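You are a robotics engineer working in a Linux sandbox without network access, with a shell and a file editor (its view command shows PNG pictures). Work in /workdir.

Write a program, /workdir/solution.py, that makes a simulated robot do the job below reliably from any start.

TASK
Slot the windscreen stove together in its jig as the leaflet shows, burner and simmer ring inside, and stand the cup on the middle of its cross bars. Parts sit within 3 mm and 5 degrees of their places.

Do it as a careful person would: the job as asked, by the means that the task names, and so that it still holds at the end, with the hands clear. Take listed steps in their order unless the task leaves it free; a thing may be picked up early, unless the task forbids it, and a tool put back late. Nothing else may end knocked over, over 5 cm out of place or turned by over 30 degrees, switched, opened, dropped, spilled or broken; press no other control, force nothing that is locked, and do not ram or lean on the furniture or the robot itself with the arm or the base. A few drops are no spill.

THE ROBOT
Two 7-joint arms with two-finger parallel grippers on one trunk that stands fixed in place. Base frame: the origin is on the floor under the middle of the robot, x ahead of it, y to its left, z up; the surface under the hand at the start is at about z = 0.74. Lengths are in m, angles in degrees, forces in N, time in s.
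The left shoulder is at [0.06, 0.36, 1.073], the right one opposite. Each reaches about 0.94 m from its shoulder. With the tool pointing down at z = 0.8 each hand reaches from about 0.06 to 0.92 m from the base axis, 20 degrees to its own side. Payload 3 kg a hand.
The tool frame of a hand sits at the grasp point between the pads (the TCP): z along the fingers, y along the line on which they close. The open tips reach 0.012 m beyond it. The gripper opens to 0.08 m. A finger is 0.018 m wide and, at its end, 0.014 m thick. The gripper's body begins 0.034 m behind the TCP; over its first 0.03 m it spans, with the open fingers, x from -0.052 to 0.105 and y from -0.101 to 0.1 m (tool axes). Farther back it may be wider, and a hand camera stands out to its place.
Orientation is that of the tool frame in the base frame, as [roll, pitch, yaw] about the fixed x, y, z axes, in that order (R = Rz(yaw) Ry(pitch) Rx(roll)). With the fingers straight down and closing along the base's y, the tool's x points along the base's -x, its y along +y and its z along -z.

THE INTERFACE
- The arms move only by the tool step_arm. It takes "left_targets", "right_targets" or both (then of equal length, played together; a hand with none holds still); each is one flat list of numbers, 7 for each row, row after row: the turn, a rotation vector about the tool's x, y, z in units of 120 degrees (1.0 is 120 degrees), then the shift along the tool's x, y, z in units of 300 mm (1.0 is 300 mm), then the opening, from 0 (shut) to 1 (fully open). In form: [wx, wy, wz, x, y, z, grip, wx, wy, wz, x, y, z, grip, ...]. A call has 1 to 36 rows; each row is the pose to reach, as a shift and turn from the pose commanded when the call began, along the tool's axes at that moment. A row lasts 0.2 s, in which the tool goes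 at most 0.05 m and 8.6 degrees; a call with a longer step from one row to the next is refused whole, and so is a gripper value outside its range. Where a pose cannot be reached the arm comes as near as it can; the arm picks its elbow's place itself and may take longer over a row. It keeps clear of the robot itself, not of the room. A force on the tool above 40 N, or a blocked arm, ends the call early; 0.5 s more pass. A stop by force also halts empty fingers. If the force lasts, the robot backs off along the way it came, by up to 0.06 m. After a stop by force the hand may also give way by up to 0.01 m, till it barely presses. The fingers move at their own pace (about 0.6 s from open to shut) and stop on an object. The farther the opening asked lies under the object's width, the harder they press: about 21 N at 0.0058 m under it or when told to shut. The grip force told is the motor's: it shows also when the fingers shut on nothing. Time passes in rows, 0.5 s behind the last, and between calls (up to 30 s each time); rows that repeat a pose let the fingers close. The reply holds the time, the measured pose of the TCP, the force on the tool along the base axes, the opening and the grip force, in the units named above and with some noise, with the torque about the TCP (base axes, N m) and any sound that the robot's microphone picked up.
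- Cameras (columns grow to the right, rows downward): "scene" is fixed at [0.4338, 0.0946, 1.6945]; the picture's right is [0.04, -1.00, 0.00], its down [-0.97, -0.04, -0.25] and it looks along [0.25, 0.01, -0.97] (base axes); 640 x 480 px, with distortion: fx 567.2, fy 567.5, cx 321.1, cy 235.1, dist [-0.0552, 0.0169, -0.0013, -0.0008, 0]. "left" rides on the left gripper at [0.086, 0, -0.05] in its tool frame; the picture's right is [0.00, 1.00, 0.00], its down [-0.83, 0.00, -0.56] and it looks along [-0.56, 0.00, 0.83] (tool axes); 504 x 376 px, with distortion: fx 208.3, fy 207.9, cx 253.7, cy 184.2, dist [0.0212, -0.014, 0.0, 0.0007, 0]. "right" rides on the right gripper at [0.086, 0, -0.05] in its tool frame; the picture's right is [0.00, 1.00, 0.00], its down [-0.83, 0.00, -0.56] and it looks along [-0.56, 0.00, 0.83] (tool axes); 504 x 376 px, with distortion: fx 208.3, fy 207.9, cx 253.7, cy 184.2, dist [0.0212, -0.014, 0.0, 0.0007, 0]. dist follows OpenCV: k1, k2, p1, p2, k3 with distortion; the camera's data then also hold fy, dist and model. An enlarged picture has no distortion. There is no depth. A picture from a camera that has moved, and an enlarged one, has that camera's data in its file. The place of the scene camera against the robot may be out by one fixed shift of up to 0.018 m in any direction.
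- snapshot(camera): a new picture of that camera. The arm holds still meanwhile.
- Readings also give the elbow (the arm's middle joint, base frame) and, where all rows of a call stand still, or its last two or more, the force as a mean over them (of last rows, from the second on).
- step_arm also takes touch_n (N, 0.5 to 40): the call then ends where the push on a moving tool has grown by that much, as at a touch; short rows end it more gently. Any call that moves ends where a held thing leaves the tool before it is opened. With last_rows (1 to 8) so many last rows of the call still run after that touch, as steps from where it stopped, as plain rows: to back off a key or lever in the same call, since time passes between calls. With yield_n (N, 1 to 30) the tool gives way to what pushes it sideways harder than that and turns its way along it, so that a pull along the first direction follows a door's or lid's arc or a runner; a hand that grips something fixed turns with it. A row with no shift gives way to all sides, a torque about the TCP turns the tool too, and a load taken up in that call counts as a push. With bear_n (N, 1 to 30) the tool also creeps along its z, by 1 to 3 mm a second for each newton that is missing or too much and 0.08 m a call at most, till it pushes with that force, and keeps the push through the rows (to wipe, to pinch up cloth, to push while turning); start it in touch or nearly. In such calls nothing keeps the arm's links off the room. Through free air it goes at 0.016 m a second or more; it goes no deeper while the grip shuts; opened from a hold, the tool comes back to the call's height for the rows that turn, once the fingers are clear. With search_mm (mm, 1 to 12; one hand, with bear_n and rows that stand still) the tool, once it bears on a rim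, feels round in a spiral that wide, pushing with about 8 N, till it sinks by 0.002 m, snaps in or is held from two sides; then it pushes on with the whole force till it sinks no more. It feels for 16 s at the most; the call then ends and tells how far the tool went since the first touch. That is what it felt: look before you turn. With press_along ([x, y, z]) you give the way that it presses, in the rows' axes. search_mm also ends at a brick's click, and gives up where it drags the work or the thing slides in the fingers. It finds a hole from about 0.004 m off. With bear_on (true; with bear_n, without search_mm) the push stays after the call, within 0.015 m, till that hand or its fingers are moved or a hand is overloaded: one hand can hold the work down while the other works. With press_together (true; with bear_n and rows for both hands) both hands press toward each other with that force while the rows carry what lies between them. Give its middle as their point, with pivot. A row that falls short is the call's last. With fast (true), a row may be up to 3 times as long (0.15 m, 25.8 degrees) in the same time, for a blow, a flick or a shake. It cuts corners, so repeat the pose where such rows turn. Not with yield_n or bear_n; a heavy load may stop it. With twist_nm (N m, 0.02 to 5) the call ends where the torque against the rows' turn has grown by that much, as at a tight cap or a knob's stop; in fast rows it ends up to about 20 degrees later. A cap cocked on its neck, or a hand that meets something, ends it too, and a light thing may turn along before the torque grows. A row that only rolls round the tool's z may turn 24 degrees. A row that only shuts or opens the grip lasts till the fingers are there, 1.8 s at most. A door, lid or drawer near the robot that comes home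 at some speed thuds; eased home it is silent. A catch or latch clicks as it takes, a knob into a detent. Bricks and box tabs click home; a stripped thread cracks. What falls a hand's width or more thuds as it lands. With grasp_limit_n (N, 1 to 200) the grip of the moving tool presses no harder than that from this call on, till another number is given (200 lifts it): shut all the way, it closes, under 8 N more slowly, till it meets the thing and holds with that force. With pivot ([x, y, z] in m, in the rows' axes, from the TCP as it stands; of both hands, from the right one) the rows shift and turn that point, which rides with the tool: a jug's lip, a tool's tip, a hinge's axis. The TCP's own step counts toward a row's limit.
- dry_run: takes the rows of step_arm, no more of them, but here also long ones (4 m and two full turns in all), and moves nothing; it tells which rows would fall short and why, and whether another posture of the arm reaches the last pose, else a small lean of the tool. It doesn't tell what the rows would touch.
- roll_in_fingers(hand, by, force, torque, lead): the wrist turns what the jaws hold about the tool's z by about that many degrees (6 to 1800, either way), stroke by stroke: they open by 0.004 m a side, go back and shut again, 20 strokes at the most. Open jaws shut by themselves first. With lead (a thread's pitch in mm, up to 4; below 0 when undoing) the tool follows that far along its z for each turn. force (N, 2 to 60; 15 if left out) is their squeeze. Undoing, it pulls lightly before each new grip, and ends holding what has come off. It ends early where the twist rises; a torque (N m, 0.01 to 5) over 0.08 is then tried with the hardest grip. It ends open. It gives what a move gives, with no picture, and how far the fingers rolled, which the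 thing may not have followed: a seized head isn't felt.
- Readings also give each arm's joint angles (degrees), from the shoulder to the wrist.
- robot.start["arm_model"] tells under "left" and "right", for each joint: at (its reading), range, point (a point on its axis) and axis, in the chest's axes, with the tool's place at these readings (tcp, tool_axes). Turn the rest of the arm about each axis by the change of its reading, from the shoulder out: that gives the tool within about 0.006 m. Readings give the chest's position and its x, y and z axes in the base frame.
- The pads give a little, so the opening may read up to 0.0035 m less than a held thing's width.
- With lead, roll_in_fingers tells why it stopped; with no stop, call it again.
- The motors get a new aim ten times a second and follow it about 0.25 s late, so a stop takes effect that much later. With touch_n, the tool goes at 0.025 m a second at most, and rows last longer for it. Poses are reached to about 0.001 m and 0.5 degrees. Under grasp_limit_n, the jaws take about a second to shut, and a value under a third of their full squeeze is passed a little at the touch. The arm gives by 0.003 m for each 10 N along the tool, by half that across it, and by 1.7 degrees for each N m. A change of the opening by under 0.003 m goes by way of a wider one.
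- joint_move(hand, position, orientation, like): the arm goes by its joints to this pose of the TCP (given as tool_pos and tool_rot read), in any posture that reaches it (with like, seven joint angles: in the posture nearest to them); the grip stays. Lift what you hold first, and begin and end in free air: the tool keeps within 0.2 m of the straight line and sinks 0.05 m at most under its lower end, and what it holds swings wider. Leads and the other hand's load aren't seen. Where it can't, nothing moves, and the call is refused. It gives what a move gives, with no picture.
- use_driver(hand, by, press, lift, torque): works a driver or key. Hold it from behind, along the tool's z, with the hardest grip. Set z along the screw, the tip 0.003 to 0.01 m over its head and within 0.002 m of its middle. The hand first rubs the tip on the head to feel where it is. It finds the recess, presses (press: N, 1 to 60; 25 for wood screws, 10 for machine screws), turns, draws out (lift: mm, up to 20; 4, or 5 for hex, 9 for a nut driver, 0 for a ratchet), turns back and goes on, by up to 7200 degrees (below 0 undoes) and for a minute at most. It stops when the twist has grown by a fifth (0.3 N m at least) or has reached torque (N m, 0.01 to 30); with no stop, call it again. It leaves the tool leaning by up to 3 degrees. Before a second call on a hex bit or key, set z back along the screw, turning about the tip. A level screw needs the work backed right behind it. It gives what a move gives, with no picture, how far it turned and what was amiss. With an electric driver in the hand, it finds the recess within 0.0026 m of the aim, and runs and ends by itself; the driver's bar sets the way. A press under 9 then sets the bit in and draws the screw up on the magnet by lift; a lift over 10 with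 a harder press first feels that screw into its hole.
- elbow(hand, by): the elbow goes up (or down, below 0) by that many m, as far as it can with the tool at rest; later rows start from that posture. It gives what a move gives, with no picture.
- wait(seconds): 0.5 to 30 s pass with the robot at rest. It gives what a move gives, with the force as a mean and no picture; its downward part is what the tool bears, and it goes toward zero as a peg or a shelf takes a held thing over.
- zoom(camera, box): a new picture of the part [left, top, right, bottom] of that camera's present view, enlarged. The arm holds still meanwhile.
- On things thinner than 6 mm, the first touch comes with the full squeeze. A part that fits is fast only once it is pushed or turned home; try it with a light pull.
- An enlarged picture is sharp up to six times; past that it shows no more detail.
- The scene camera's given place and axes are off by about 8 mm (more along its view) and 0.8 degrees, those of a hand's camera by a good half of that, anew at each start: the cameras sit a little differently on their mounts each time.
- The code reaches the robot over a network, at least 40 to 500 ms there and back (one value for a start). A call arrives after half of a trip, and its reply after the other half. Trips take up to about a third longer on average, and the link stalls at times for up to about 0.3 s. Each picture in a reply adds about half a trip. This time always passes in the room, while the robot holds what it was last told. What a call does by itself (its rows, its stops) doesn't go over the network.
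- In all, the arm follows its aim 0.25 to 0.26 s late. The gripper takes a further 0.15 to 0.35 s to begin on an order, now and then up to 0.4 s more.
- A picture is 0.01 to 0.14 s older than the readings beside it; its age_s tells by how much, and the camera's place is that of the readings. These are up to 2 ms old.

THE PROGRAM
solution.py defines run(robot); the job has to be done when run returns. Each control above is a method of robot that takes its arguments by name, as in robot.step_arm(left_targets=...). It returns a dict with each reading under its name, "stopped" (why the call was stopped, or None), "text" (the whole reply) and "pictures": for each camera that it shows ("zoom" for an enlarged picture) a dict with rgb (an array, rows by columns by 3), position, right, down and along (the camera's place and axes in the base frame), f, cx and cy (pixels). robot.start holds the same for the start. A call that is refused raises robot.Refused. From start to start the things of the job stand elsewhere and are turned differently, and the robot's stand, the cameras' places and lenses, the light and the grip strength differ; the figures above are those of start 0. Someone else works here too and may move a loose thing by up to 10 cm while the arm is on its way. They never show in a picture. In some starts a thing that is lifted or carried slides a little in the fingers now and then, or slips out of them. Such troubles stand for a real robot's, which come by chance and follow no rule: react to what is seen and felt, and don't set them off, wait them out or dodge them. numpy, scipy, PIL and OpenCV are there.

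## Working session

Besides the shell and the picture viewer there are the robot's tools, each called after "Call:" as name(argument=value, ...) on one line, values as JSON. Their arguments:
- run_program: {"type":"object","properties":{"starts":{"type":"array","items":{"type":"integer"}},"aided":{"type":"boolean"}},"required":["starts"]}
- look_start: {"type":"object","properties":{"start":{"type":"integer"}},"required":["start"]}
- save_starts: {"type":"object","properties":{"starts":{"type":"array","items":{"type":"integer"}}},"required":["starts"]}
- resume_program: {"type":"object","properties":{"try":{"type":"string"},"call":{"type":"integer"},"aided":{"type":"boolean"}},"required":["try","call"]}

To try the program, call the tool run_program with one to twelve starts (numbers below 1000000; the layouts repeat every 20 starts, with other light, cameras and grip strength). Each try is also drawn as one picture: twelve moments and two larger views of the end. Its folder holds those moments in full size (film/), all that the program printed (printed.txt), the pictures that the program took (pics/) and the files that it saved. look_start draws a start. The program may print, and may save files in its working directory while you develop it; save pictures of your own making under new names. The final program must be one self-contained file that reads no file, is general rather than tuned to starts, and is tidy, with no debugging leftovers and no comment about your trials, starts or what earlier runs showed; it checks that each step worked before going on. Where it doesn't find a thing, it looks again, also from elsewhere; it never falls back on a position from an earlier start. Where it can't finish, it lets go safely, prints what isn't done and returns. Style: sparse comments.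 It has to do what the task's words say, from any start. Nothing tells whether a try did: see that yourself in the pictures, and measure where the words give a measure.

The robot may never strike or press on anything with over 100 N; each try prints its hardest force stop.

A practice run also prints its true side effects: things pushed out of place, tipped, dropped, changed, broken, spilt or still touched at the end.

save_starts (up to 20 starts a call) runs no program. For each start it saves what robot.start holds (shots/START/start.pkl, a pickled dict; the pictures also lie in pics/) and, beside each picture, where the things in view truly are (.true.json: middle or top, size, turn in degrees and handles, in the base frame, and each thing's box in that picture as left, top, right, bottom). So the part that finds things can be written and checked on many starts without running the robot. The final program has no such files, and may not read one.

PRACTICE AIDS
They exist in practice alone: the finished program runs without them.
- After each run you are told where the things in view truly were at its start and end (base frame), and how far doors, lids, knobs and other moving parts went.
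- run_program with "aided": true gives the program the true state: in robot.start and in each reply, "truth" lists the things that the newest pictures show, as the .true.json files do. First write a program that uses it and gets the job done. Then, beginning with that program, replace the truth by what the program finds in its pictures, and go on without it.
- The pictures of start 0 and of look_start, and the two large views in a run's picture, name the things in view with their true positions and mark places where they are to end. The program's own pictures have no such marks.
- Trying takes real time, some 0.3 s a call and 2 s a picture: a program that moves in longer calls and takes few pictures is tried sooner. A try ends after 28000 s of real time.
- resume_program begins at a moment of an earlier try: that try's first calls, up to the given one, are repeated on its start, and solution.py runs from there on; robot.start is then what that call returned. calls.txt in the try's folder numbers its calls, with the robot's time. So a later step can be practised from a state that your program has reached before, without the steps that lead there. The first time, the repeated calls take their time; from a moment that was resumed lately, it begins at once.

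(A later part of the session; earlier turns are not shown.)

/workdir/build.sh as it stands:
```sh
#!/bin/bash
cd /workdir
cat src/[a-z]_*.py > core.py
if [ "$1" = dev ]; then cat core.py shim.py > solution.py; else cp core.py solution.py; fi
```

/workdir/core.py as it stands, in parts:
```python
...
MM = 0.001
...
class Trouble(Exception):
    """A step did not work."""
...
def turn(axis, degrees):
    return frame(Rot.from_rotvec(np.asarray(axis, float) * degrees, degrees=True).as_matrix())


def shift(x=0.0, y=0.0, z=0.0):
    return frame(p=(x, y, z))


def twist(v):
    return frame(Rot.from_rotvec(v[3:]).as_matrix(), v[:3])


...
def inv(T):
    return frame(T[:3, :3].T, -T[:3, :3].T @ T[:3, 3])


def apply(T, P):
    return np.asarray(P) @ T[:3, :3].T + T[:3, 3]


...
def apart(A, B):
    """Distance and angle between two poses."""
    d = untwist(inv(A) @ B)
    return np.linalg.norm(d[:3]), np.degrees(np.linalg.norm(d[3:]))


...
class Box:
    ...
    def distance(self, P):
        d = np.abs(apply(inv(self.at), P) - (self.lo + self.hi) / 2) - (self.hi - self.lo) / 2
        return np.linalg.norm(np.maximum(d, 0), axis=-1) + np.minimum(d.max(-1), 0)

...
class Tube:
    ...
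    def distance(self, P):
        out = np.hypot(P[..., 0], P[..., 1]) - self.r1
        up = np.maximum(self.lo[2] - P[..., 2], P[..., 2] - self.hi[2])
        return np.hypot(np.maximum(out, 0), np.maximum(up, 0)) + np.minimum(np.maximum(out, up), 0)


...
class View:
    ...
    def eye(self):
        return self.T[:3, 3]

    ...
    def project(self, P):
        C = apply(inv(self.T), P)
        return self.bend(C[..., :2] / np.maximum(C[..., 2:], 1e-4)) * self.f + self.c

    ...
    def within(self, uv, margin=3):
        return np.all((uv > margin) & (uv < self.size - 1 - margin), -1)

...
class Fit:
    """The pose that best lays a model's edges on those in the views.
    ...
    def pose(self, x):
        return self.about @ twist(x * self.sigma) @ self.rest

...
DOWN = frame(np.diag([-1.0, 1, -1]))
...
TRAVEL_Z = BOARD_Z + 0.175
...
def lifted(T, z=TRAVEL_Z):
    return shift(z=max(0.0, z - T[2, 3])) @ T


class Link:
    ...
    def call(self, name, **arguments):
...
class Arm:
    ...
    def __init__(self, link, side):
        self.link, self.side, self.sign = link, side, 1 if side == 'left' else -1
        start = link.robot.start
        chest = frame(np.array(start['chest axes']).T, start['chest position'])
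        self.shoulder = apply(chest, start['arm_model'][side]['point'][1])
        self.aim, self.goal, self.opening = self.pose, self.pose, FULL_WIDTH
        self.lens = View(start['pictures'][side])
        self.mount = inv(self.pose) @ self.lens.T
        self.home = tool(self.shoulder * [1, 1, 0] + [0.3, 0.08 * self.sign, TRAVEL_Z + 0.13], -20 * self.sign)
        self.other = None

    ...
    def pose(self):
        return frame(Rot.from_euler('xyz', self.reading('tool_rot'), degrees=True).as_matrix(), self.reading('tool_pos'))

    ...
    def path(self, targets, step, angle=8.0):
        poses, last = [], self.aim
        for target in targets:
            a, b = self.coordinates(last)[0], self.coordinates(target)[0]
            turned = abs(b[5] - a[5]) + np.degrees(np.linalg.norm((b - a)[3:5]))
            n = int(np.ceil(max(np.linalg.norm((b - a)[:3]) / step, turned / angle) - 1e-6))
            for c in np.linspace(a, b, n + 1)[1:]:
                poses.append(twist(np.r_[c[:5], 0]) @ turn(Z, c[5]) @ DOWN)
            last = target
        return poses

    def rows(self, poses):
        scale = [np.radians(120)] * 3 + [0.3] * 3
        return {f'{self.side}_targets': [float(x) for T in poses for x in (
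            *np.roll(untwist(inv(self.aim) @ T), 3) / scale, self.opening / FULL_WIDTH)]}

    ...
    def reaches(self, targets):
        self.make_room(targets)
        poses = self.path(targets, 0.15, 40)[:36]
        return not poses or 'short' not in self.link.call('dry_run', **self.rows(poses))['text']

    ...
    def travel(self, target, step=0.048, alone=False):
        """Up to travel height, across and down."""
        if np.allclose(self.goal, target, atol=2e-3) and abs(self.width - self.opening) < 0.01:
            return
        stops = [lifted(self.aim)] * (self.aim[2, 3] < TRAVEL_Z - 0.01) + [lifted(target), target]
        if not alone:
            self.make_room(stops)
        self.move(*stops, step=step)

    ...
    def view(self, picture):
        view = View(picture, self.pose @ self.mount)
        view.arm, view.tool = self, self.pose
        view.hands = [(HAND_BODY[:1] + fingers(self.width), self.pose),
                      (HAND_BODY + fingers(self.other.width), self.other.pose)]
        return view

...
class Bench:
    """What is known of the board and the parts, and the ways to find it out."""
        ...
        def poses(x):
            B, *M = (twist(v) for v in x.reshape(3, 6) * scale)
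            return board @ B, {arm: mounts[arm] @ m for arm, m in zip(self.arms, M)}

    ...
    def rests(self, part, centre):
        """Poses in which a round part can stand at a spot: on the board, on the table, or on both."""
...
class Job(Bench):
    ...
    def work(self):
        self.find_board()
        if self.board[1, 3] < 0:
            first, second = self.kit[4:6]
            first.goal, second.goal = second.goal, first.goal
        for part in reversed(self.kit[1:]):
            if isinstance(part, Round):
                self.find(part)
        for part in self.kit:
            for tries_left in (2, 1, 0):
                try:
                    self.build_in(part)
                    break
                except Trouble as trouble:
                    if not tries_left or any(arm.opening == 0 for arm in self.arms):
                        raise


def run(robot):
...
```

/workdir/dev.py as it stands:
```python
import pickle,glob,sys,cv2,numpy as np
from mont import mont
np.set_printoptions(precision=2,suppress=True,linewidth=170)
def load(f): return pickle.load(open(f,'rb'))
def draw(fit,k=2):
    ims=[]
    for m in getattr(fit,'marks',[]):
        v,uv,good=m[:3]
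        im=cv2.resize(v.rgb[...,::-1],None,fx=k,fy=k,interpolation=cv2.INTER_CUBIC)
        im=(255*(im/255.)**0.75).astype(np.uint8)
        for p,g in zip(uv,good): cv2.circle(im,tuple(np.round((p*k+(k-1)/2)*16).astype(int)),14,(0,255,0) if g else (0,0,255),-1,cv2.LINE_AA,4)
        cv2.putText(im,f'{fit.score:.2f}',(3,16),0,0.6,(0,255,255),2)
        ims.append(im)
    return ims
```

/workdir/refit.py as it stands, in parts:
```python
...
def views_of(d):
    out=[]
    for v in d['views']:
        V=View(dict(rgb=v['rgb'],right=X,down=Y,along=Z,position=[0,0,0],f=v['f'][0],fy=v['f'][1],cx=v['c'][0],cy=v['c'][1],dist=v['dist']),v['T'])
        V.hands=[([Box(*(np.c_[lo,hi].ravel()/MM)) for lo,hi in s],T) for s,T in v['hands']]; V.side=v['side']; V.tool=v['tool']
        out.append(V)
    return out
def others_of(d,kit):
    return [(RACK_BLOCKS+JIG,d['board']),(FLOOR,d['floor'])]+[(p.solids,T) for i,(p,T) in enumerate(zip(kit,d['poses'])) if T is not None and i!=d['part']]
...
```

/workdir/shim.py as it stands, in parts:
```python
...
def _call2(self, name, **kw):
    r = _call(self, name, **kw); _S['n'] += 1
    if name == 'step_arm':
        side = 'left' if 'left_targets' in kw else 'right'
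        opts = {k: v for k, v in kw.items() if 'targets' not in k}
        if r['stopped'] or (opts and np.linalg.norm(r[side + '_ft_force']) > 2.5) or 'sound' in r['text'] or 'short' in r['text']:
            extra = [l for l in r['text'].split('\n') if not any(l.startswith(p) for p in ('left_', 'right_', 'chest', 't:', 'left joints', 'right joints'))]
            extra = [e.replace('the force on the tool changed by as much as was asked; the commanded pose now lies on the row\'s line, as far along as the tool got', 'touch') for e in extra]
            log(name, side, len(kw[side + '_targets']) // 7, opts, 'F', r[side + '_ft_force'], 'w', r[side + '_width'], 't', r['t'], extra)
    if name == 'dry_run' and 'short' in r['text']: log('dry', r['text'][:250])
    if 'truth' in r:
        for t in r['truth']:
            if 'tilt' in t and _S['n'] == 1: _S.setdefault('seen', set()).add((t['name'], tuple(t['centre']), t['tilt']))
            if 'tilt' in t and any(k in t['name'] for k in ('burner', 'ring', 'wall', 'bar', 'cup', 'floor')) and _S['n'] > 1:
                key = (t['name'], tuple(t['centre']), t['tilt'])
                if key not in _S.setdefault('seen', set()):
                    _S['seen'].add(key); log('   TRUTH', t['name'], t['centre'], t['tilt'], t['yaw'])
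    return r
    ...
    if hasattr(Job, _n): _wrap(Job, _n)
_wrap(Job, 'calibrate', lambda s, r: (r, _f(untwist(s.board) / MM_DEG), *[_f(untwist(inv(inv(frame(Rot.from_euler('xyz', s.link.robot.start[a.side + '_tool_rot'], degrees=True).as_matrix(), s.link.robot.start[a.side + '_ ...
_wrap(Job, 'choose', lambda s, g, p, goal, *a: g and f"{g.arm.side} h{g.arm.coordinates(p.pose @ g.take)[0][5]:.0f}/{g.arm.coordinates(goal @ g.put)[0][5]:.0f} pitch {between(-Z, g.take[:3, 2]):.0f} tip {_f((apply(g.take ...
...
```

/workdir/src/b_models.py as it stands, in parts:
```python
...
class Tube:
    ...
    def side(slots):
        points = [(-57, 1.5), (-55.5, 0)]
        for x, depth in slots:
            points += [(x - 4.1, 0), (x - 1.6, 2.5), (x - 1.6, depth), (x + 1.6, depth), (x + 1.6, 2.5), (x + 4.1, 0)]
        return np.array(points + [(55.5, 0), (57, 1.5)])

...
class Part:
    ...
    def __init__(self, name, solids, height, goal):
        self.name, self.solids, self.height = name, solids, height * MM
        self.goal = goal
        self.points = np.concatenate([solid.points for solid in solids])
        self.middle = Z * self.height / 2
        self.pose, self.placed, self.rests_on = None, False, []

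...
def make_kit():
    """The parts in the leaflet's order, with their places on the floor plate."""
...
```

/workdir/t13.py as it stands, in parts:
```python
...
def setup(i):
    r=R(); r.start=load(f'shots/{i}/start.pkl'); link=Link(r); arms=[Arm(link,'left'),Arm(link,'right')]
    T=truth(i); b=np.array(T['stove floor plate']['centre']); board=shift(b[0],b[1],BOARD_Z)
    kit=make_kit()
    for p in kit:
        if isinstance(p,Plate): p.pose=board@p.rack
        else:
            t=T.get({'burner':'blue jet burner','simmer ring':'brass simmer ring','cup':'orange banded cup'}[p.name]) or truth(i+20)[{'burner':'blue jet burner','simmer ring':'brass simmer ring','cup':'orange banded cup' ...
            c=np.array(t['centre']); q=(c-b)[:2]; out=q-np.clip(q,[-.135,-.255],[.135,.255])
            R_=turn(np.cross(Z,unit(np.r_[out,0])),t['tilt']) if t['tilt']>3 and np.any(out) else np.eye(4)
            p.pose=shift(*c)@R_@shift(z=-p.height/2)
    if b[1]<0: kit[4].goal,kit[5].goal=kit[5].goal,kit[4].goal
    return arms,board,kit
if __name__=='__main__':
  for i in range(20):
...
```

```bash
cd /workdir && python3 - <<'EOF'
s=open('src/d_arms.py').read()
s=s.replace("""        stops = [lifted(self.aim)] * (self.aim[2, 3] < TRAVEL_Z - 0.01) + [lifted(target), target]
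""","""        stops = [lifted(self.aim), lifted(target), target]
""")
s=s.replace("""            n = int(np.ceil(max(np.linalg.norm((b - a)[:3]) / step, turned / angle) - 1e-6))
            for c in np.linspace(a, b, n + 1)[1:]:
                poses.append(twist(np.r_[c[:5], 0]) @ turn(Z, c[5]) @ DOWN)
            last = target
        return poses
""","""            rows = max(np.linalg.norm((b - a)[:3]) / step, turned / angle)
            if rows > 0.05 or target is targets[-1]:
                for c in np.linspace(a, b, int(rows) + 2)[1:]:
                    poses.append(twist(np.r_[c[:5], 0]) @ turn(Z, c[5]) @ DOWN)
                last = target
        return poses
""")
s=s.replace("        poses = self.path(targets, 0.15, 40)[:36]\n        return not poses or 'short' not in self.link.call('dry_run', **self.rows(poses))['text']","        return 'short' not in self.link.call('dry_run', **self.rows(self.path(targets, 0.15, 40)[:36]))['text']")
s=s.replace("""    return shift(z=max(0.0, z - T[2, 3])) @ T""","""    return shift(z=z - T[2, 3]) @ T if T[2, 3] < z else T""")
open('src/d_arms.py','w').write(s)
EOF
cat > mock.py <<'EOF'
"""Kinematic stand-in for flow tests: python3 mock.py START [event=call ...]"""
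import sys, core, time
from core import *
from t13 import setup, load
EV = dict(a.split('=') for a in sys.argv[2:])
class Refused(Exception): pass
class Mock:
    Refused = Refused
    def __init__(s, i):
        s.start = load(f'shots/{i}/start.pkl'); arms, s.board, s.kit = setup(i)
        s.T = {a.side: a.pose for a in arms}; s.w = {a.side: .08 for a in arms}; s.held = {}; s.t = 0; s.n = 0; s.pics = 0; s.grabs = 0
        s.rng = np.random.default_rng(0)
    def reply(s, stopped=None):
        s.n += 1; r = dict(stopped=stopped, text='', t=s.t)
        for h, T in s.T.items():
            r.update({h + '_tool_pos': T[:3, 3] + s.rng.normal(size=3) * 2e-4, h + '_tool_rot': Rot.from_matrix(T[:3, :3]).as_euler('xyz', degrees=True), h + '_width': s.w[h], h + '_ft_force': [0, 0, 0], h + '_gripper_force': 0})
        return r
    def dry_run(s, **k): return dict(text='every row is in reach')
    def wait(s, seconds): return s.reply()
    def step_arm(s, touch_n=None, **k):
        key = next(x for x in k if 'targets' in x); h = key.split('_')[0]; rows = np.array(k[key]).reshape(-1, 7); T0 = last = s.T[h]
        assert 1 <= len(rows) <= 36
        for r in rows:
            T = T0 @ twist(np.r_[r[3:6] * .3, r[:3] * np.radians(120)]); d, a = apart(last, T); last = T
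            assert d <= .0501 and a <= 8.61 and 0 <= r[6] <= 1, (d, a, r[6])
            s.t += max(.2, d / .025 if touch_n else 0); s.T[h] = T
            if h in s.held:
                p, rel, w = s.held[h]; p.pose = T @ rel
                if r[6] * .08 > w: del s.held[h]; s.w[h] = r[6] * .08; p.pose = shift(z=max(0, (s.board @ p.goal)[2, 3] - p.pose[2, 3]) * (np.linalg.norm((p.pose - s.board @ p.goal)[:2, 3]) < .004)) @ p.pose
                elif EV.get('drop') == str(s.grabs) and T[2, 3] > .92 and len(rows) > 4 and r is not rows[0]:
                    del s.held[h]; s.w[h] = 0; EV.pop('drop'); xy = eval(EV.get('at', '(-.09,.15)'))
                    R = turn(Z, float(EV.get('yaw', 30))) @ turn(X, float(EV.get('roll', 90 if isinstance(p, Plate) else 0))) @ shift(*-p.middle)
                    z = 0 if abs(xy[0]) < .14 and abs(xy[1]) < .26 else -.012
                    p.pose = s.board @ shift(*xy, z - apply(R, p.points)[:, 2].min()) @ R
                    return s.reply('the held thing left the tool')
            else:
                s.w[h] = r[6] * .08
                if r[6] == 0:
                    for p in s.kit:
                        line = apply(inv(p.pose) @ T, [[0, y, z] for y in np.arange(-.04, .04, .0005) for z in (0, .006, .0115)])
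                        hit = (np.min([q.distance(line) for q in p.solids], 0) < 4e-4).reshape(-1, 3).any(1)
                        if hit.any():
                            w = (np.ptp(np.nonzero(hit)[0]) - 1) * .0005; s.held[h] = (p, inv(T) @ p.pose, w); s.w[h] = w; s.grabs += 1
        s.t += .6
        return s.reply()
    def snapshot(s, camera): s.pics += 1; return dict(pictures={camera: dict(s.start['pictures'][camera])})
    def zoom(s, camera, box):
        s.pics += 1; assert 0 <= box[0] < box[2] <= 504 and 0 <= box[1] < box[3] <= 376, box
        p = dict(s.start['pictures'][camera]); k = 504 / (box[2] - box[0])
        p.update(f=p['f'] * k, fy=p['f'] * k, cx=(p['cx'] - box[0]) * k, cy=(p['cy'] - box[1]) * k, dist=None); return dict(pictures={'zoom': p})
robot = Mock(int(sys.argv[1])); J = []
class FakeFit:
    def __init__(s, views, solids, start, sigma, about=None, others=()):
        s.views = views; k = next((i for i, p in enumerate(J[0].kit) if p.solids is solids), None); s.covariance = np.eye(6) * 1e-8
        true = robot.board if k is None else robot.kit[k].pose; mid = np.zeros(3) if k is None else robot.kit[k].middle
        if k is not None:
            n = 2 if isinstance(robot.kit[k], Plate) else 360
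            true = min((true @ turn(Z, 360 / n * i) for i in range(n)), key=lambda T: apart(T, start)[1])
        ok = np.linalg.norm(apply(true, mid) - apply(start, mid)) < 3.5 * MM * max(sigma[:3]) and apart(true, start)[1] < 3 * max(sigma[3:]) + .5
        ok = ok and any(v.within(v.project(apply(true, mid))) for v in views)
        s.T, s.score = (true, .8) if ok else (start, .1)
core.Fit = FakeFit; core.paint_match = lambda *a, **k: 1.0
def sightings(self, part, view):
    p = robot.kit[self.kit.index(part)]
    return [(0, self.rests(part, p.centre)[0])] if view.within(view.project(p.centre)) else []
core.Bench.sightings = sightings
init = Job.__init__
def init2(self, r): J.append(self); init(self, r)
Job.__init__ = init2
ti = Trouble.__init__
Trouble.__init__ = lambda self, *a: (print('   trouble:', *a), ti(self, *a))[1]
if __name__ == '__main__':
    t0 = time.time(); core.run(robot)
    print('calls', robot.n, 'pics', robot.pics, 'sim', round(robot.t), 'real', round(time.time() - t0), 'off', [round(np.linalg.norm(p.centre - apply(robot.board @ q.goal, p.middle)) / MM, 1) for p, q in zip(robot.kit, J[0].kit)])
EOF
./build.sh dev; python3 mock.py 3
```

```text
   trouble: the second side wall was not found
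   trouble: the second side wall was not found
   trouble: the second side wall was not found
the second side wall was not found
calls 62 pics 39 sim 141 real 14 off [np.float64(0.4), np.float64(0.5), np.float64(0.4), np.float64(137.8), np.float64(244.2), np.float64(120.8), np.float64(188.4), np.float64(234.5), np.float64(183.8)]
```

```bash
cd /workdir && sed -i 's/self.name, self.solids, self.height = name, solids, height \* MM/self.name, self.solids, self.height = name, list(solids), height * MM/' src/b_models.py && sed -i "s/'off', \[round(np.linalg.norm/'off', [round(float(np.linalg.norm/; s#p.middle)) / MM, 1)#p.middle))) / MM, 1)#" mock.py && ./build.sh dev; python3 mock.py 3
```

```text
calls 144 pics 75 sim 314 real 21 off [0.4, 0.5, 0.4, 0.0, 0.4, 0.4, 0.3, 0.1, 0.4]
```

Call:
run_program(starts=[10,3])

```text
start 10: the program ran to its end; ended at 387 s after 244 calls; force stops 0; side effects: none; picture: runs/014_start10/film.png
truly, at the start (base frame, m): blue jet burner middle [0.525, 0.116, 0.767], turned 150.0 degrees; brass simmer ring middle [0.55, 0.293, 0.758], turned -76.0 degrees; silver side wall middle [0.705, 0.161, 0.784], turned 0.0 degrees; silver side wall middle [0.705, 0.211, 0.784], turned 0.0 degrees; black end wall middle [0.705, 0.259, 0.784], turned 0.0 degrees; black end wall middle [0.705, -0.081, 0.784], turned 0.0 degrees; brass cross bar middle [0.705, -0.13, 0.764], turned 0.0 degrees; red cross bar middle [0.705, -0.18, 0.764], turned 0.0 degrees; orange banded cup middle [0.526, -0.116, 0.783], turned -115.0 degrees; stove floor plate middle [0.645, 0.04, 0.76], turned -90.0 degrees; slot stove project board middle [0.645, 0.04, 0.752], turned -90.0 degrees; red lead middle [0.584, 0.46, 0.743]; red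 plug middle [0.702, 0.43, 0.746], turned -90.0 degrees
truly, at the end (base frame, m): blue jet burner middle [0.645, 0.04, 0.77], turned 165.0 degrees; brass simmer ring middle [0.644, 0.04, 0.781], turned -91.0 degrees; silver side wall middle [0.645, -0.005, 0.787], turned 0.0 degrees; silver side wall middle [0.645, 0.087, 0.787], turned 0.0 degrees; black end wall middle [0.691, 0.041, 0.787], turned -90.0 degrees; black end wall middle [0.599, 0.041, 0.787], turned 90.0 degrees; brass cross bar middle [0.645, 0.041, 0.819], turned 90.0 degrees; red cross bar middle [0.645, 0.041, 0.819], turned 0.0 degrees; orange banded cup middle [0.646, 0.04, 0.862], turned -104.0 degrees; red lead middle [0.584, 0.46, 0.743]; grey lead middle [0.584, 0.6, 0.742]

start 3: the program ran to its end; ended at 410 s after 231 calls; force stops 0; side effects: none; picture: runs/014_start3/film.png
truly, at the start (base frame, m): blue jet burner middle [0.519, -0.129, 0.755], turned 169.0 degrees; brass simmer ring middle [0.65, 0.274, 0.746], turned -19.0 degrees; silver side wall middle [0.755, 0.061, 0.784], turned 0.0 degrees; silver side wall middle [0.755, 0.111, 0.784], turned 0.0 degrees; black end wall middle [0.755, 0.159, 0.784], turned 0.0 degrees; black end wall middle [0.755, -0.181, 0.784], turned 0.0 degrees; brass cross bar middle [0.755, -0.23, 0.764], turned 0.0 degrees; red cross bar middle [0.755, -0.28, 0.764], turned 0.0 degrees; orange banded cup middle [0.54, -0.006, 0.779], turned -39.0 degrees; red lead middle [0.634, 0.36, 0.743]; stove floor plate middle [0.695, -0.06, 0.76], turned -90.0 degrees; slot stove project board middle [0.695, -0.06, 0.752], turned -90.0 degrees; red plug middle [0.752, 0.33, 0.746], turned -90.0 degrees; red plug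 middle [0.752, 0.39, 0.746], turned -90.0 degrees; grey lead middle [0.634, 0.5, 0.742]
truly, at the end (base frame, m): blue jet burner middle [0.696, -0.06, 0.77], turned -160.0 degrees; brass simmer ring middle [0.696, -0.061, 0.781], turned -79.0 degrees; silver side wall middle [0.695, -0.106, 0.787], turned 0.0 degrees; silver side wall middle [0.696, -0.014, 0.787], turned 0.0 degrees; black end wall middle [0.649, -0.06, 0.787], turned -90.0 degrees; black end wall middle [0.741, -0.06, 0.787], turned 90.0 degrees; brass cross bar middle [0.695, -0.06, 0.819], turned 90.0 degrees; red cross bar middle [0.695, -0.06, 0.819], turned 0.0 degrees; orange banded cup middle [0.694, -0.059, 0.862], turned -37.0 degrees; grey lead middle [0.634, 0.5, 0.742]; red lead middle [0.634, 0.36, 0.743]
```

```bash
cd /workdir; cp core.py good_v1.py; cat runs/014_start3/log.txt | cut -c1-150; tail -1 runs/014_start10/log.txt; grep -E "TROUBLE|lower|not hold" runs/014_start10/log.txt
```

```text
[ 18] calibrate -> (True, '[694.97 -59.81 751.67 -0.00 0.00 -0.13]', '[0.36 -0.33 -2.56 -0.23 0.19 -0.14]', '[-3.52 -0.12 0.14 -0.19 0.66 0.39]')
[ 22] fit17 study 0.87 0.85/303 0.88/286 d [0.04 -1.35 -0.03 -0.21 -2.27 0.00] at [-142.89 53.16 -1.05 -0.21 -23.06 -0.04]
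[ 26] fit18 study 0.82 0.82/287 0.77/287 d [0.95 -1.01 0.29 0.25 0.61 0.00] at [-45.95 334.05 -11.70 0.25 0.61 -0.00]
[ 26] build_in burner t 49.5 real 52
[ 30]  fit19 study 0.87 0.89/280 0.83/279 d [0.28 -0.11 -0.03 -0.40 0.24 0.00] at [-175.97 -69.50 -12.03 -0.40 0.24 0.00]
[ 31]  choose -> right h30/60 pitch 0 tip [0.00 0.00 -14.00]
[ 34]  fit20 pick 0.82 0.82/267 d [0.33 0.69 -0.17 0.10 -0.12 -0.00] at [-175.64 -68.81 -12.20 -0.29 0.12 0.00]
[ 37]  settle 2 [0.08 0.17 0.06 0.17 0.19 -0.03]
[ 43]  fit21 measure 0.77 0.57/135 0.85/256 d [1.05 0.70 -0.10 -0.09 0.45 -0.00] at [-1.73 -1.19 37.29 0.08 0.44 29.60]
[ 44]  settle 0 [0.27 0.32 -0.29 0.24 0.15 -0.10]
[ 45]  step_arm right 11 {'touch_n': 6} F [0.3, -0.6, 0.2] w 0.0476 t 85.1 ['stopped in row 11 (right hand): touch']
[ 45]  lower -> gap 0.69 off [0.87 0.05 0.69 0.16 0.04 0.10]
[ 50]  fit22 inspect 0.81 0.71/259 0.87/274 d [0.10 0.05 -0.07 -0.03 0.72 0.00] at [0.63 0.48 3.32 -0.08 0.78 30.10]
[ 50] build_in simmer ring t 89.7 real 99
[ 54]  fit23 study 0.73 0.67/286 0.77/285 d [0.26 0.01 -0.27 -0.30 -0.06 0.00] at [-45.68 334.03 -11.97 -0.06 0.55 0.00]
[ 54]  fit24 study 0.73 0.68/285 0.77/285 d [1.07 -1.15 0.03 -0.09 0.55 0.00] at [-45.68 334.01 -11.97 -0.09 0.55 0.00]
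[ 56]  choose -> left h-0/-60 pitch 8 tip [0.00 0.00 -9.50]
[ 59]  fit25 pick 0.70 0.68/270 d [-0.56 0.35 0.05 0.02 0.33 0.00] at [-46.24 334.36 -11.91 -0.06 0.88 -0.00]
[ 60]  settle 0 [-0.77 0.77 0.07 -0.01 -0.15 -0.12]
[ 66]  fit26 measure 0.79 0.67/265 0.95/155 d [0.75 1.06 -0.27 0.01 0.31 -0.02] at [1.44 2.61 62.77 0.01 0.44 -60.00]
[ 67]  settle 0 [-0.35 -0.39 -0.22 -0.19 -0.13 0.07]
[ 68]  step_arm left 16 {'touch_n': 6} F [-1.1, 0.1, 4.0] w 0.0537 t 129.3 []
[ 68]  lower -> gap -0.43 off [0.50 -0.54 -0.43 -0.20 -0.03 -0.00]
[ 73]  fit27 inspect 0.79 0.53/255 0.98/243 d [0.96 -0.47 0.57 -0.30 -0.19 0.00] at [0.85 -1.18 22.85 -0.57 0.06 -60.00]
[ 73] build_in first side wall t 134.2 real 158
[ 77]  fit28 study 0.88 0.86/457 0.88/387 d [-0.69 -0.18 -0.55 -2.30 0.06 -0.01] at [59.31 119.82 -0.55 -2.30 0.06 -0.01]
[ 79]  choose -> left h-0/-0 pitch 15 tip [0.00 0.00 -18.00]
[ 82]  fit29 pick 0.82 0.82/395 d [0.15 0.52 0.02 -1.96 0.18 -0.13] at [59.46 120.52 0.02 -1.96 0.18 -0.13]
[ 83]  settle 0 [0.03 -0.57 -0.89 0.04 0.10 0.16]
[ 89]  fit30 measure 0.94 0.93/187 0.94/327 d [-0.63 -0.14 0.39 0.12 0.09 0.35] at [-0.79 -45.64 47.37 -0.03 -0.01 -0.37]
[ 90]  settle 0 [0.05 0.42 0.23 0.02 -0.01 -0.03]
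[ 91]  step_arm left 17 {'touch_n': 6} F [-0.1, 0.8, 1.0] w 0.0018 t 170.1 ['stopped in row 17 (left hand): touch']
[ 91]  lower -> gap 0.17 off [1.02 -0.40 0.17 0.07 -0.01 0.05]
[ 96]  fit31 inspect 0.92 0.96/228 0.91/426 d [0.15 0.30 -0.34 -0.13 0.04 -0.09] at [1.14 -46.17 2.53 -0.06 0.03 -0.03]
[ 96] build_in second side wall t 174.8 real 228
[100]  fit32 study 0.90 0.89/387 0.90/457 d [-0.42 -0.07 -0.51 -2.15 0.07 -0.06] at [59.58 169.93 -0.51 -2.15 0.07 -0.06]
[101]  choose -> left h-0/-0 pitch 8 tip [0.00 0.00 -18.00]
[104]  fit33 pick 0.84 0.83/398 d [0.01 0.61 -0.03 -1.97 0.11 -0.11] at [59.58 170.61 -0.03 -1.97 0.11 -0.11]
[105]  settle 0 [-0.09 0.54 -0.46 -0.08 -0.00 0.17]
[110]  fit34 measure 0.94 0.90/199 0.96/343 d [-1.07 0.91 -0.07 0.12 0.06 0.33] at [3.24 46.39 47.21 -0.27 -0.04 -0.28]
[111]  settle 0 [0.35 0.08 -1.07 0.31 -0.04 0.24]
[112]  step_arm left 17 {'touch_n': 6} F [-1.6, 0.5, 3.0] w 0.0018 t 203.2 []
[112]  lower -> gap 0.41 off [-0.36 0.22 0.41 0.22 0.06 0.29]
[117]  fit35 inspect 0.89 0.86/376 0.91/430 d [-0.25 -0.42 -0.55 0.51 0.07 -0.24] at [-0.65 46.08 2.56 0.73 0.13 0.05]
[117] build_in first end wall t 208.4 real 286
[121]  fit36 study 0.89 0.92/376 0.86/402 d [-0.63 0.36 -0.28 1.71 0.06 -0.02] at [59.37 220.36 -0.28 1.71 0.06 -0.02]
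[123]  choose -> left h-0/-90 pitch 0 tip [0.00 0.00 -18.00]
[126]  fit37 pick 0.92 0.92/373 d [0.23 0.38 -0.23 1.81 0.20 0.03] at [59.60 220.38 -0.23 1.81 0.20 0.03]
[127]  settle 0 [-0.44 0.24 0.24 0.10 0.10 -0.33]
[133]  fit38 measure 0.92 0.95/189 0.90/374 d [0.48 0.69 0.65 0.25 0.08 -0.20] at [-45.49 0.52 94.43 0.19 0.27 -89.50]
[134]  settle 0 [0.44 -0.57 0.57 -0.05 -0.11 0.00]
[135]  step_arm left 31 {'touch_n': 6} F [-1.3, 0.5, 5.2] w 0.002 t 246.0 []
[135]  lower -> gap -0.47 off [0.38 0.43 -0.47 0.15 -0.01 -0.00]
[140]  fit39 inspect 0.90 0.95/284 0.86/320 d [0.26 -0.14 0.56 -0.12 0.05 0.02] at [-45.78 -0.62 2.79 0.06 0.01 -89.98]
[140] build_in second end wall t 250.8 real 367
[145]  fit40 study 0.94 0.91/391 0.94/414 d [0.31 -0.07 -0.35 1.40 0.02 -0.05] at [60.31 -120.07 -0.35 1.40 0.02 -0.05]
[146]  choose -> right h-0/90 pitch 8 tip [0.00 0.00 -18.00]
[149]  fit41 pick 0.94 0.92/183 d [-0.11 0.19 -0.04 1.27 0.20 -0.14] at [60.20 -119.81 -0.04 1.27 0.20 -0.14]
[150]  settle 0 [-0.23 0.54 -0.52 -0.11 0.20 -0.03]
[156]  fit42 measure 0.86 0.80/416 0.93/360 d [0.56 1.06 0.07 0.10 0.67 0.08] at [45.01 -1.31 95.95 -0.84 0.37 89.68]
[158]  settle 1 [-0.45 -0.17 0.41 -0.22 -0.13 -0.12]
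[159]  step_arm right 31 {'touch_n': 6} F [-0.6, 0.4, 4.9] w 0.002 t 289.8 []
[159]  lower -> gap 0.25 off [0.01 -0.41 0.25 -0.20 0.17 -0.30]
[164]  fit43 inspect 0.86 0.71/254 0.95/348 d [1.34 0.94 0.77 0.73 -0.38 0.07] at [45.07 1.57 3.72 0.59 0.25 89.76]
[164] build_in brass cross bar t 295.1 real 440
[168]  fit44 study 0.99 0.98/209 1.00/234 d [0.55 0.66 -0.19 0.59 0.06 0.07] at [60.55 -169.34 -0.19 0.59 0.06 0.07]
[169]  choose -> right h-0/90 pitch 0 tip [0.00 0.00 -13.00]
[172]  fit45 pick 0.87 0.87/234 d [-0.10 0.69 -0.16 0.21 0.28 0.02] at [60.44 -169.31 -0.16 0.21 0.28 0.02]
[173]  settle 0 [0.23 -0.36 0.37 -0.10 -0.00 0.07]
[178]  fit46 measure 0.88 0.82/153 0.92/160 d [-0.37 0.11 0.04 0.04 0.29 0.28] at [0.30 0.05 97.76 -0.19 0.42 89.72]
[179]  settle 0 [-0.02 0.28 -0.16 -0.15 0.29 -0.22]
[180]  step_arm right 16 {'touch_n': 6} F [-0.9, 0.8, -0.7] w 0.0015 t 325.5 ['stopped in row 16 (right hand): touch']
[180]  lower -> gap 0.66 off [0.16 0.05 0.66 -0.25 0.09 0.22]
[185]  fit47 inspect 0.90 0.84/218 0.91/236 d [0.74 0.22 0.58 0.86 -0.27 -0.01] at [-0.45 0.96 55.94 0.62 0.34 90.20]
[185] build_in red cross bar t 330.3 real 494
[189]  fit48 study 0.99 0.99/192 1.00/231 d [0.54 0.34 -0.37 0.50 -0.02 -0.04] at [60.54 -219.66 -0.37 0.50 -0.02 -0.04]
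[190]  choose -> right h-0/-0 pitch 0 tip [-16.00 0.00 -13.00]
[193]  fit49 pick 0.92 0.90/231 d [-0.01 0.63 0.01 0.40 0.21 0.02] at [60.53 -219.37 0.01 0.40 0.21 0.02]
[194]  settle 0 [-0.49 -0.09 -0.12 -0.00 0.10 -0.03]
[199]  fit50 measure 0.89 0.82/134 0.95/155 d [0.18 0.33 -0.12 0.14 -0.16 0.19] at [0.98 1.68 109.93 -0.14 -0.36 -0.19]
[200]  settle 0 [0.29 0.46 -1.93 0.14 -0.36 0.19]
[201]  step_arm right 20 {'touch_n': 6} F [0.0, 0.5, 0.5] w 0.0014 t 360.8 ['stopped in row 20 (right hand): touch']
[201]  lower -> gap 0.78 off [0.31 0.34 0.78 0.26 -0.16 -0.19]
[206]  fit51 inspect 0.97 0.94/191 1.00/201 d [-0.97 -0.15 0.05 -0.13 0.34 0.10] at [-0.73 0.16 55.52 0.13 0.18 -0.09]
[206] build_in cup t 365.1 real 541
[211]  fit52 study 0.85 0.88/286 0.84/305 d [-0.44 -0.09 0.39 0.01 0.56 0.00] at [-143.73 53.08 -0.98 -0.20 -22.50 -0.04]
[211]  fit53 study 0.86 0.89/286 0.84/305 d [-0.10 -1.68 0.31 -0.17 -2.00 0.00] at [-143.72 53.11 -0.98 -0.17 -22.52 -0.03]
[212]  choose -> right h75/75 pitch 0 tip [0.00 0.00 -22.00]
[215]  fit54 pick 0.82 0.80/272 d [-0.04 0.32 -0.89 -0.14 -0.20 0.00] at [-143.42 53.43 -1.81 -0.30 -22.72 -0.06]
[216]  settle 0 [-1.17 -0.25 -0.18 0.24 0.12 -0.04]
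[222]  fit55 measure 0.73 0.69/208 0.73/291 d [-0.42 0.29 -0.32 0.52 -0.57 0.01] at [-0.69 2.45 108.96 0.26 -0.56 0.19]
[223]  settle 0 [0.13 -0.59 0.23 0.08 -0.10 -0.18]
[224]  step_arm right 8 {'touch_n': 6} F [-0.6, -0.1, 1.0] w 0.0591 t 398.1 ['stopped in row 8 (right hand): touch']
[224]  lower -> gap 1.27 off [-0.06 0.31 1.27 0.10 -0.00 -0.32]
[229]  fit56 inspect 0.73 0.54/293 0.90/288 d [-0.84 0.13 -0.34 0.24 -0.11 0.00] at [-1.27 1.07 79.63 0.34 -0.11 -0.32]
[231] END real 598 sim 409.9 []
[244] END real 567 sim 386.9 []
[ 44]  lower -> gap 3.78 off [1.26 0.38 3.78 0.25 -0.20 -0.21]
[ 49]  lower -> gap 0.34 off [-0.05 -0.88 0.34 -0.16 0.22 0.29]
[ 70]  lower -> gap 2.42 off [0.18 -0.88 2.42 0.11 -0.03 -0.01]
[ 76]  lower -> gap -0.33 off [-1.10 0.87 -0.33 0.13 -0.11 -0.17]
[ 99]  lower -> gap 0.37 off [1.49 -0.60 0.37 -0.09 -0.04 0.15]
[124]  lower -> gap 0.39 off [0.15 0.21 0.39 -0.07 0.07 -0.12]
[148]  lower -> gap 0.39 off [0.24 0.23 0.39 -0.02 -0.04 -0.06]
[171]  lower -> gap -1.24 off [0.06 -0.77 -1.24 0.01 0.08 0.23]
[192]  lower -> gap -0.28 off [0.92 0.05 -0.28 -0.01 0.07 -0.15]
[213]  lower -> gap -0.00 off [-0.62 1.07 -0.00 -0.03 -0.13 -0.23]
[237]  lower -> gap 0.17 off [0.65 -1.13 0.17 -0.17 0.10 0.20]
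```

View /workdir/runs/014_start3/film.png

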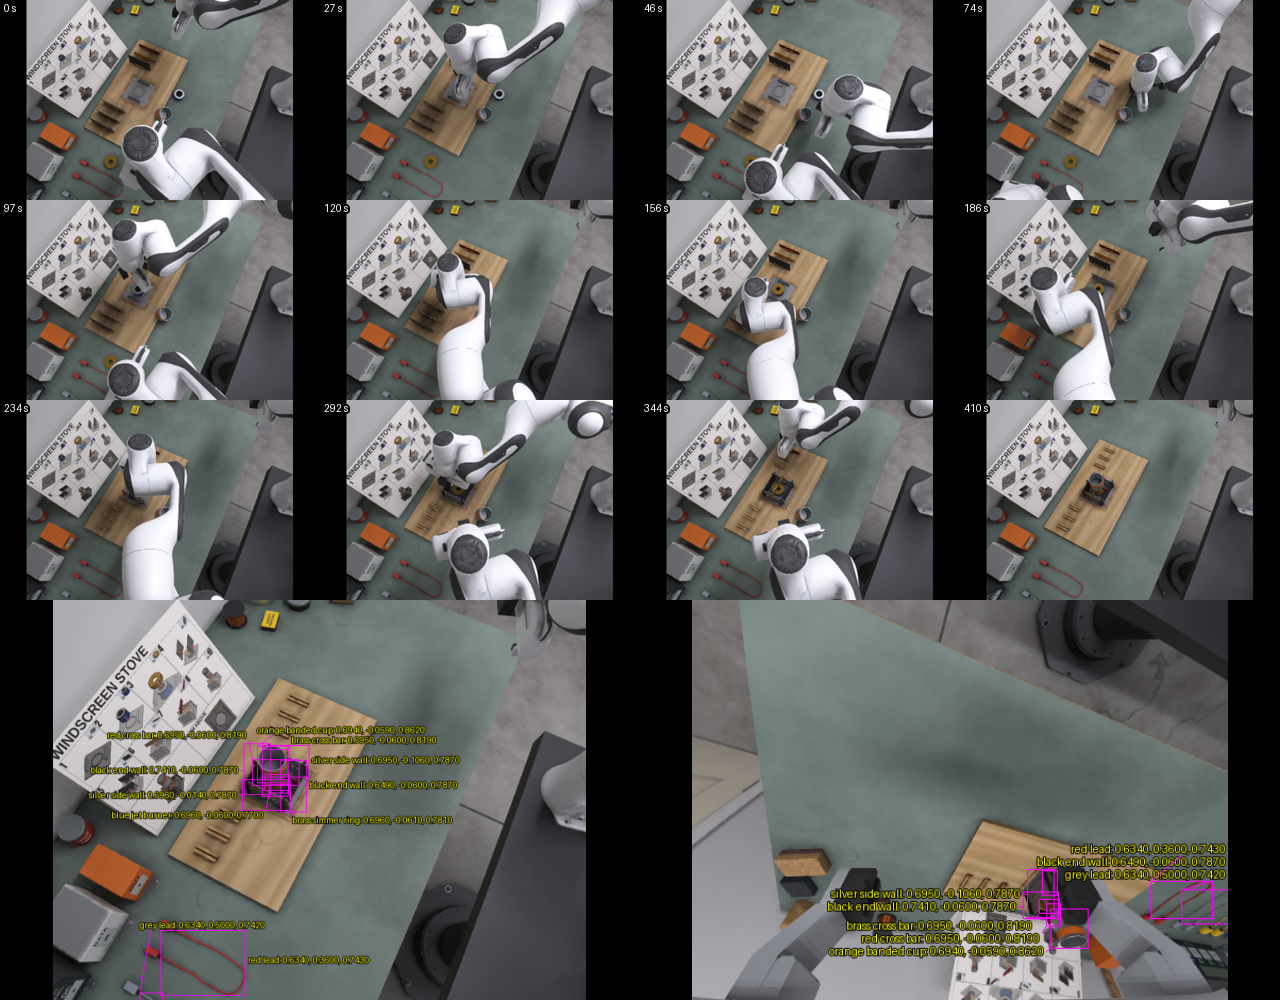

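```bash
cd /workdir && sed -n '1p;7,34p' runs/014_start10/log.txt | cut -c1-150; cat > t15.py <<'EOF'
from refit import *
kit=make_kit()
# own-camera-only fits of held plates, relative to the tool
for run in ('014_start10','014_start3'):
    for f in sorted(glob.glob(f'runs/{run}/f*.pkl')):
        d=load(f)
        if d['who']=='measure':
            p=kit[d['part']]; vs=views_of(d); o=[]
            own=[v for v in vs if np.allclose(v.tool,d['about'])]
            for V in (vs,own,[v for v in vs if v is not own[0]]):
                F=Fit(V,p.solids,d['T'],(1,1 if V is vs or V is own else .01,1,1,1,1),d['about'],others_of(d,kit)); H=inv(d['about'])@F.T
                m=apply(H,Z*(p.height-.006))/MM; o.append(f'{m.round(2)} ax {np.degrees(H[1,2]):5.2f} az {np.degrees(H[1,0]) if isinstance(p,Plate) else 0:5.2f}')
            print(own[0].side[0],p.name[:8].ljust(8),*o,sep=' | ')
EOF
python3 t15.py
```

```text
[ 18] calibrate -> (True, '[644.96 40.16 752.98 -0.00 -0.01 0.08]', '[5.75 -1.65 6.60 0.43 0.02 -0.30]', '[6.58 -0.65 6.92 -0.44 0.28 0.12]')
[ 32]  choose -> left h-75/-60 pitch 0 tip [0.00 0.00 -14.00]
[ 35]  fit21 pick 0.86 0.84/262 d [-0.21 -0.29 -0.39 -0.43 -0.58 0.00] at [-120.22 76.09 -0.63 0.47 0.14 -0.00]
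[ 36]  settle 0 [-0.60 0.57 -0.30 0.15 0.15 0.07]
[ 42]  fit22 measure 0.71 0.63/254 0.82/132 d [0.86 0.25 -0.46 -0.11 -0.17 0.01] at [-1.77 1.87 37.37 -0.19 -0.35 15.39]
[ 43]  settle 0 [0.34 -0.09 0.22 -0.25 -0.31 -0.29]
[ 44]  step_arm left 11 {'touch_n': 6} F [0.0, -0.3, -0.1] w 0.0475 t 78.0 ['stopped in row 9 (left hand): touch']
[ 44]  lower -> gap 3.78 off [1.26 0.38 3.78 0.25 -0.20 -0.21]
[ 47]  fit23 measure 0.66 0.68/255 0.60/126 d [-0.25 0.22 0.13 -0.29 -0.29 0.01] at [2.33 0.23 20.34 0.11 -0.55 14.78]
[ 48]  settle 0 [0.10 0.72 0.75 0.26 -0.10 -0.28]
[ 49]  step_arm left 11 {'touch_n': 6} F [-0.9, 0.1, 0.9] w 0.0475 t 83.7 ['stopped in row 11 (left hand): touch']
[ 49]  lower -> gap 0.34 off [-0.05 -0.88 0.34 -0.16 0.22 0.29]
[ 54]  fit24 inspect 0.77 0.76/271 0.72/253 d [-0.20 0.04 0.28 1.16 0.33 0.00] at [-0.19 -0.60 3.33 0.92 0.68 15.28]
[ 54] build_in simmer ring t 88.0 real 110
[ 58]  fit25 study 0.83 0.79/285 0.84/285 d [-0.35 -0.04 -0.12 0.53 0.24 0.00] at [-94.94 253.04 -0.30 0.12 0.52 -0.00]
[ 58]  fit26 study 0.83 0.79/285 0.84/283 d [1.17 -1.27 -0.31 0.13 0.55 0.00] at [-94.94 253.04 -0.31 0.13 0.55 0.00]
[ 58]  fit27 study 0.35 0.34/296 0.34/274 d [1.31 -1.06 -1.04 3.06 -5.48 0.00] at [-94.16 250.51 -0.57 -23.31 -5.37 1.26]
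[ 59]  choose -> left h-60/-75 pitch 0 tip [0.00 0.00 -9.50]
[ 62]  fit28 pick 0.69 0.68/273 d [-0.11 -0.01 0.10 0.20 -0.24 -0.00] at [-95.05 253.03 -0.21 0.34 0.30 -0.00]
[ 63]  settle 0 [-0.91 0.49 0.23 -0.10 0.32 -0.03]
[ 68]  fit29 measure 0.68 0.70/262 0.60/179 d [0.61 0.29 -0.48 -0.39 -0.11 0.00] at [-0.84 1.09 62.51 -0.19 -0.38 -15.01]
[ 69]  settle 0 [-0.03 0.44 -0.72 -0.18 0.08 0.01]
[ 70]  step_arm left 16 {'touch_n': 6} F [0.3, 1.4, 0.9] w 0.0531 t 121.0 ['stopped in row 14 (left hand): touch']
[ 70]  lower -> gap 2.42 off [0.18 -0.88 2.42 0.11 -0.03 -0.01]
[ 73]  fit30 measure 0.69 0.67/259 0.69/172 d [-0.84 0.17 0.25 0.63 7.57 -0.01] at [-0.15 -2.16 47.89 6.98 3.48 -15.00]
[ 75]  settle 1 [-0.55 0.09 -0.00 0.17 -0.04 0.19]
[ 76]  step_arm left 16 {'touch_n': 6} F [0.7, 0.6, 3.4] w 0.0531 t 129.0 []
[ 76]  lower -> gap -0.33 off [-1.10 0.87 -0.33 0.13 -0.11 -0.17]
[ 81]  fit31 inspect 0.75 0.58/256 0.90/240 d [0.09 -0.88 0.75 -0.52 0.54 0.00] at [-0.82 -0.83 23.12 -0.33 0.49 -15.17]
l | burner   | [ 1.34 -0.19  3.91] ax -0.53 az  0.00 | [ 0.26 -0.36  4.46] ax -0.68 az  0.00 | [ 1.46 -0.31  3.86] ax  0.01 az  0.00
l | burner   | [ 1.12 -0.08  4.  ] ax -0.70 az  0.00 | [ 0.31 -0.33  4.44] ax -0.63 az  0.00 | [ 1.21 -0.06  3.58] ax -0.38 az  0.00
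l | simmer r | [ 1.45 -0.13  7.8 ] ax -0.48 az  0.00 | [ 0.38 -0.38  8.51] ax -0.23 az  0.00 | [ 0.75 -0.22  7.26] ax  0.18 az  0.00
l | simmer r | [ 1.6  -0.05  7.79] ax  0.62 az  0.00 | [ 0.63 -0.37  8.44] ax  0.59 az  0.00 | [ 0.99 -0.12  7.4 ] ax  0.69 az  0.00
l | first si | [-0.45 -0.26  0.24] ax  0.07 az  0.12 | [-0.13 -0.25  0.44] ax -0.04 az  0.07 | [-0.55 -0.24  0.31] ax -0.07 az  0.09
l | second s | [ 0.7  -0.28 -0.97] ax -0.05 az  0.14 | [ 0.79 -0.35 -0.37] ax -0.02 az  0.07 | [ 0.63 -0.27 -0.89] ax -0.20 az  0.13
l | first en | [-0.41 -0.33  0.2 ] ax -0.10 az  0.07 | [-0.69 -0.34  0.7 ] ax  0.05 az  0.17 | [-0.31 -0.4   0.12] ax -0.69 az -0.03
r | second e | [ 0.66 -0.15  0.98] ax -0.33 az  0.05 | [0.01 1.17 0.79] ax  0.85 az -0.61 | [ 0.52 -0.09  0.96] ax -0.39 az  0.08
r | second e | [ 1.16 -0.45 16.92] ax -0.11 az -0.10 | [-0.27 -0.54 16.26] ax -0.02 az -0.09 | [ 1.28 -0.41 16.96] ax -0.04 az -0.06
r | brass cr | [ 0.56 -0.47  8.73] ax -0.34 az -0.09 | [-0.08 -0.44  8.53] ax -0.10 az -0.09 | [ 0.55 -0.4   8.66] ax -0.57 az -0.06
r | red cros | [-15.9   -0.41   4.78] ax -0.05 az -0.02 | [-16.06  -0.35   4.78] ax -0.31 az  0.08 | [-15.9   -0.42   4.88] ax  0.54 az -0.19
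l | cup      | [-0.21 -0.29 -2.57] ax -0.12 az  0.00 | [-0.4  -0.32 -2.3 ] ax -0.18 az  0.00 | [-0.38 -0.26 -2.83] ax  0.20 az  0.00
r | burner   | [0.98 0.56 3.85] ax -0.25 az  0.00 | [0.43 0.63 4.16] ax -0.29 az  0.00 | [1.07 0.58 3.49] ax -0.82 az  0.00
l | simmer r | [1.11 0.37 8.19] ax  0.00 az  0.00 | [-0.12  0.49  8.95] ax -0.19 az  0.00 | [1.17 0.26 8.36] ax  0.19 az  0.00
l | first si | [-3.76  0.36  1.65] ax  0.02 az -0.26 | [-3.62  0.35  1.77] ax  0.10 az -0.31 | [-3.78  0.42  1.69] ax  0.03 az -0.21
l | second s | [-2.64  0.38  0.49] ax  0.22 az -0.21 | [-1.94  0.37  0.9 ] ax  0.33 az -0.23 | [-2.66  0.37  0.53] ax  0.11 az -0.22
l | first en | [1.04 0.52 0.49] ax  0.12 az -0.12 | [0.32 0.48 0.49] ax  0.02 az -0.17 | [0.95 0.45 0.42] ax  0.15 az -0.09
r | second e | [-0.94  0.56  0.75] ax  0.21 az -0.11 | [-1.29  0.51  0.92] ax  0.11 az -0.20 | [-0.62  0.51  0.84] ax  0.55 az -0.05
r | brass cr | [-0.59  0.45  4.67] ax  0.15 az -0.23 | [-0.23  0.43  4.88] ax  0.13 az -0.27 | [-0.64  0.45  4.63] ax  0.16 az -0.09
r | red cros | [-15.36   0.36   4.95] ax  0.24 az -0.23 | [-15.31   0.39   5.25] ax  0.07 az -0.19 | [-15.52   0.26   5.14] ax  0.88 az -0.34
r | cup      | [ 0.82  0.57 -4.13] ax  0.32 az  0.00 | [ 0.61  0.61 -3.58] ax  0.41 az  0.00 | [ 0.58  0.52 -4.09] ax -0.15 az  0.00
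```

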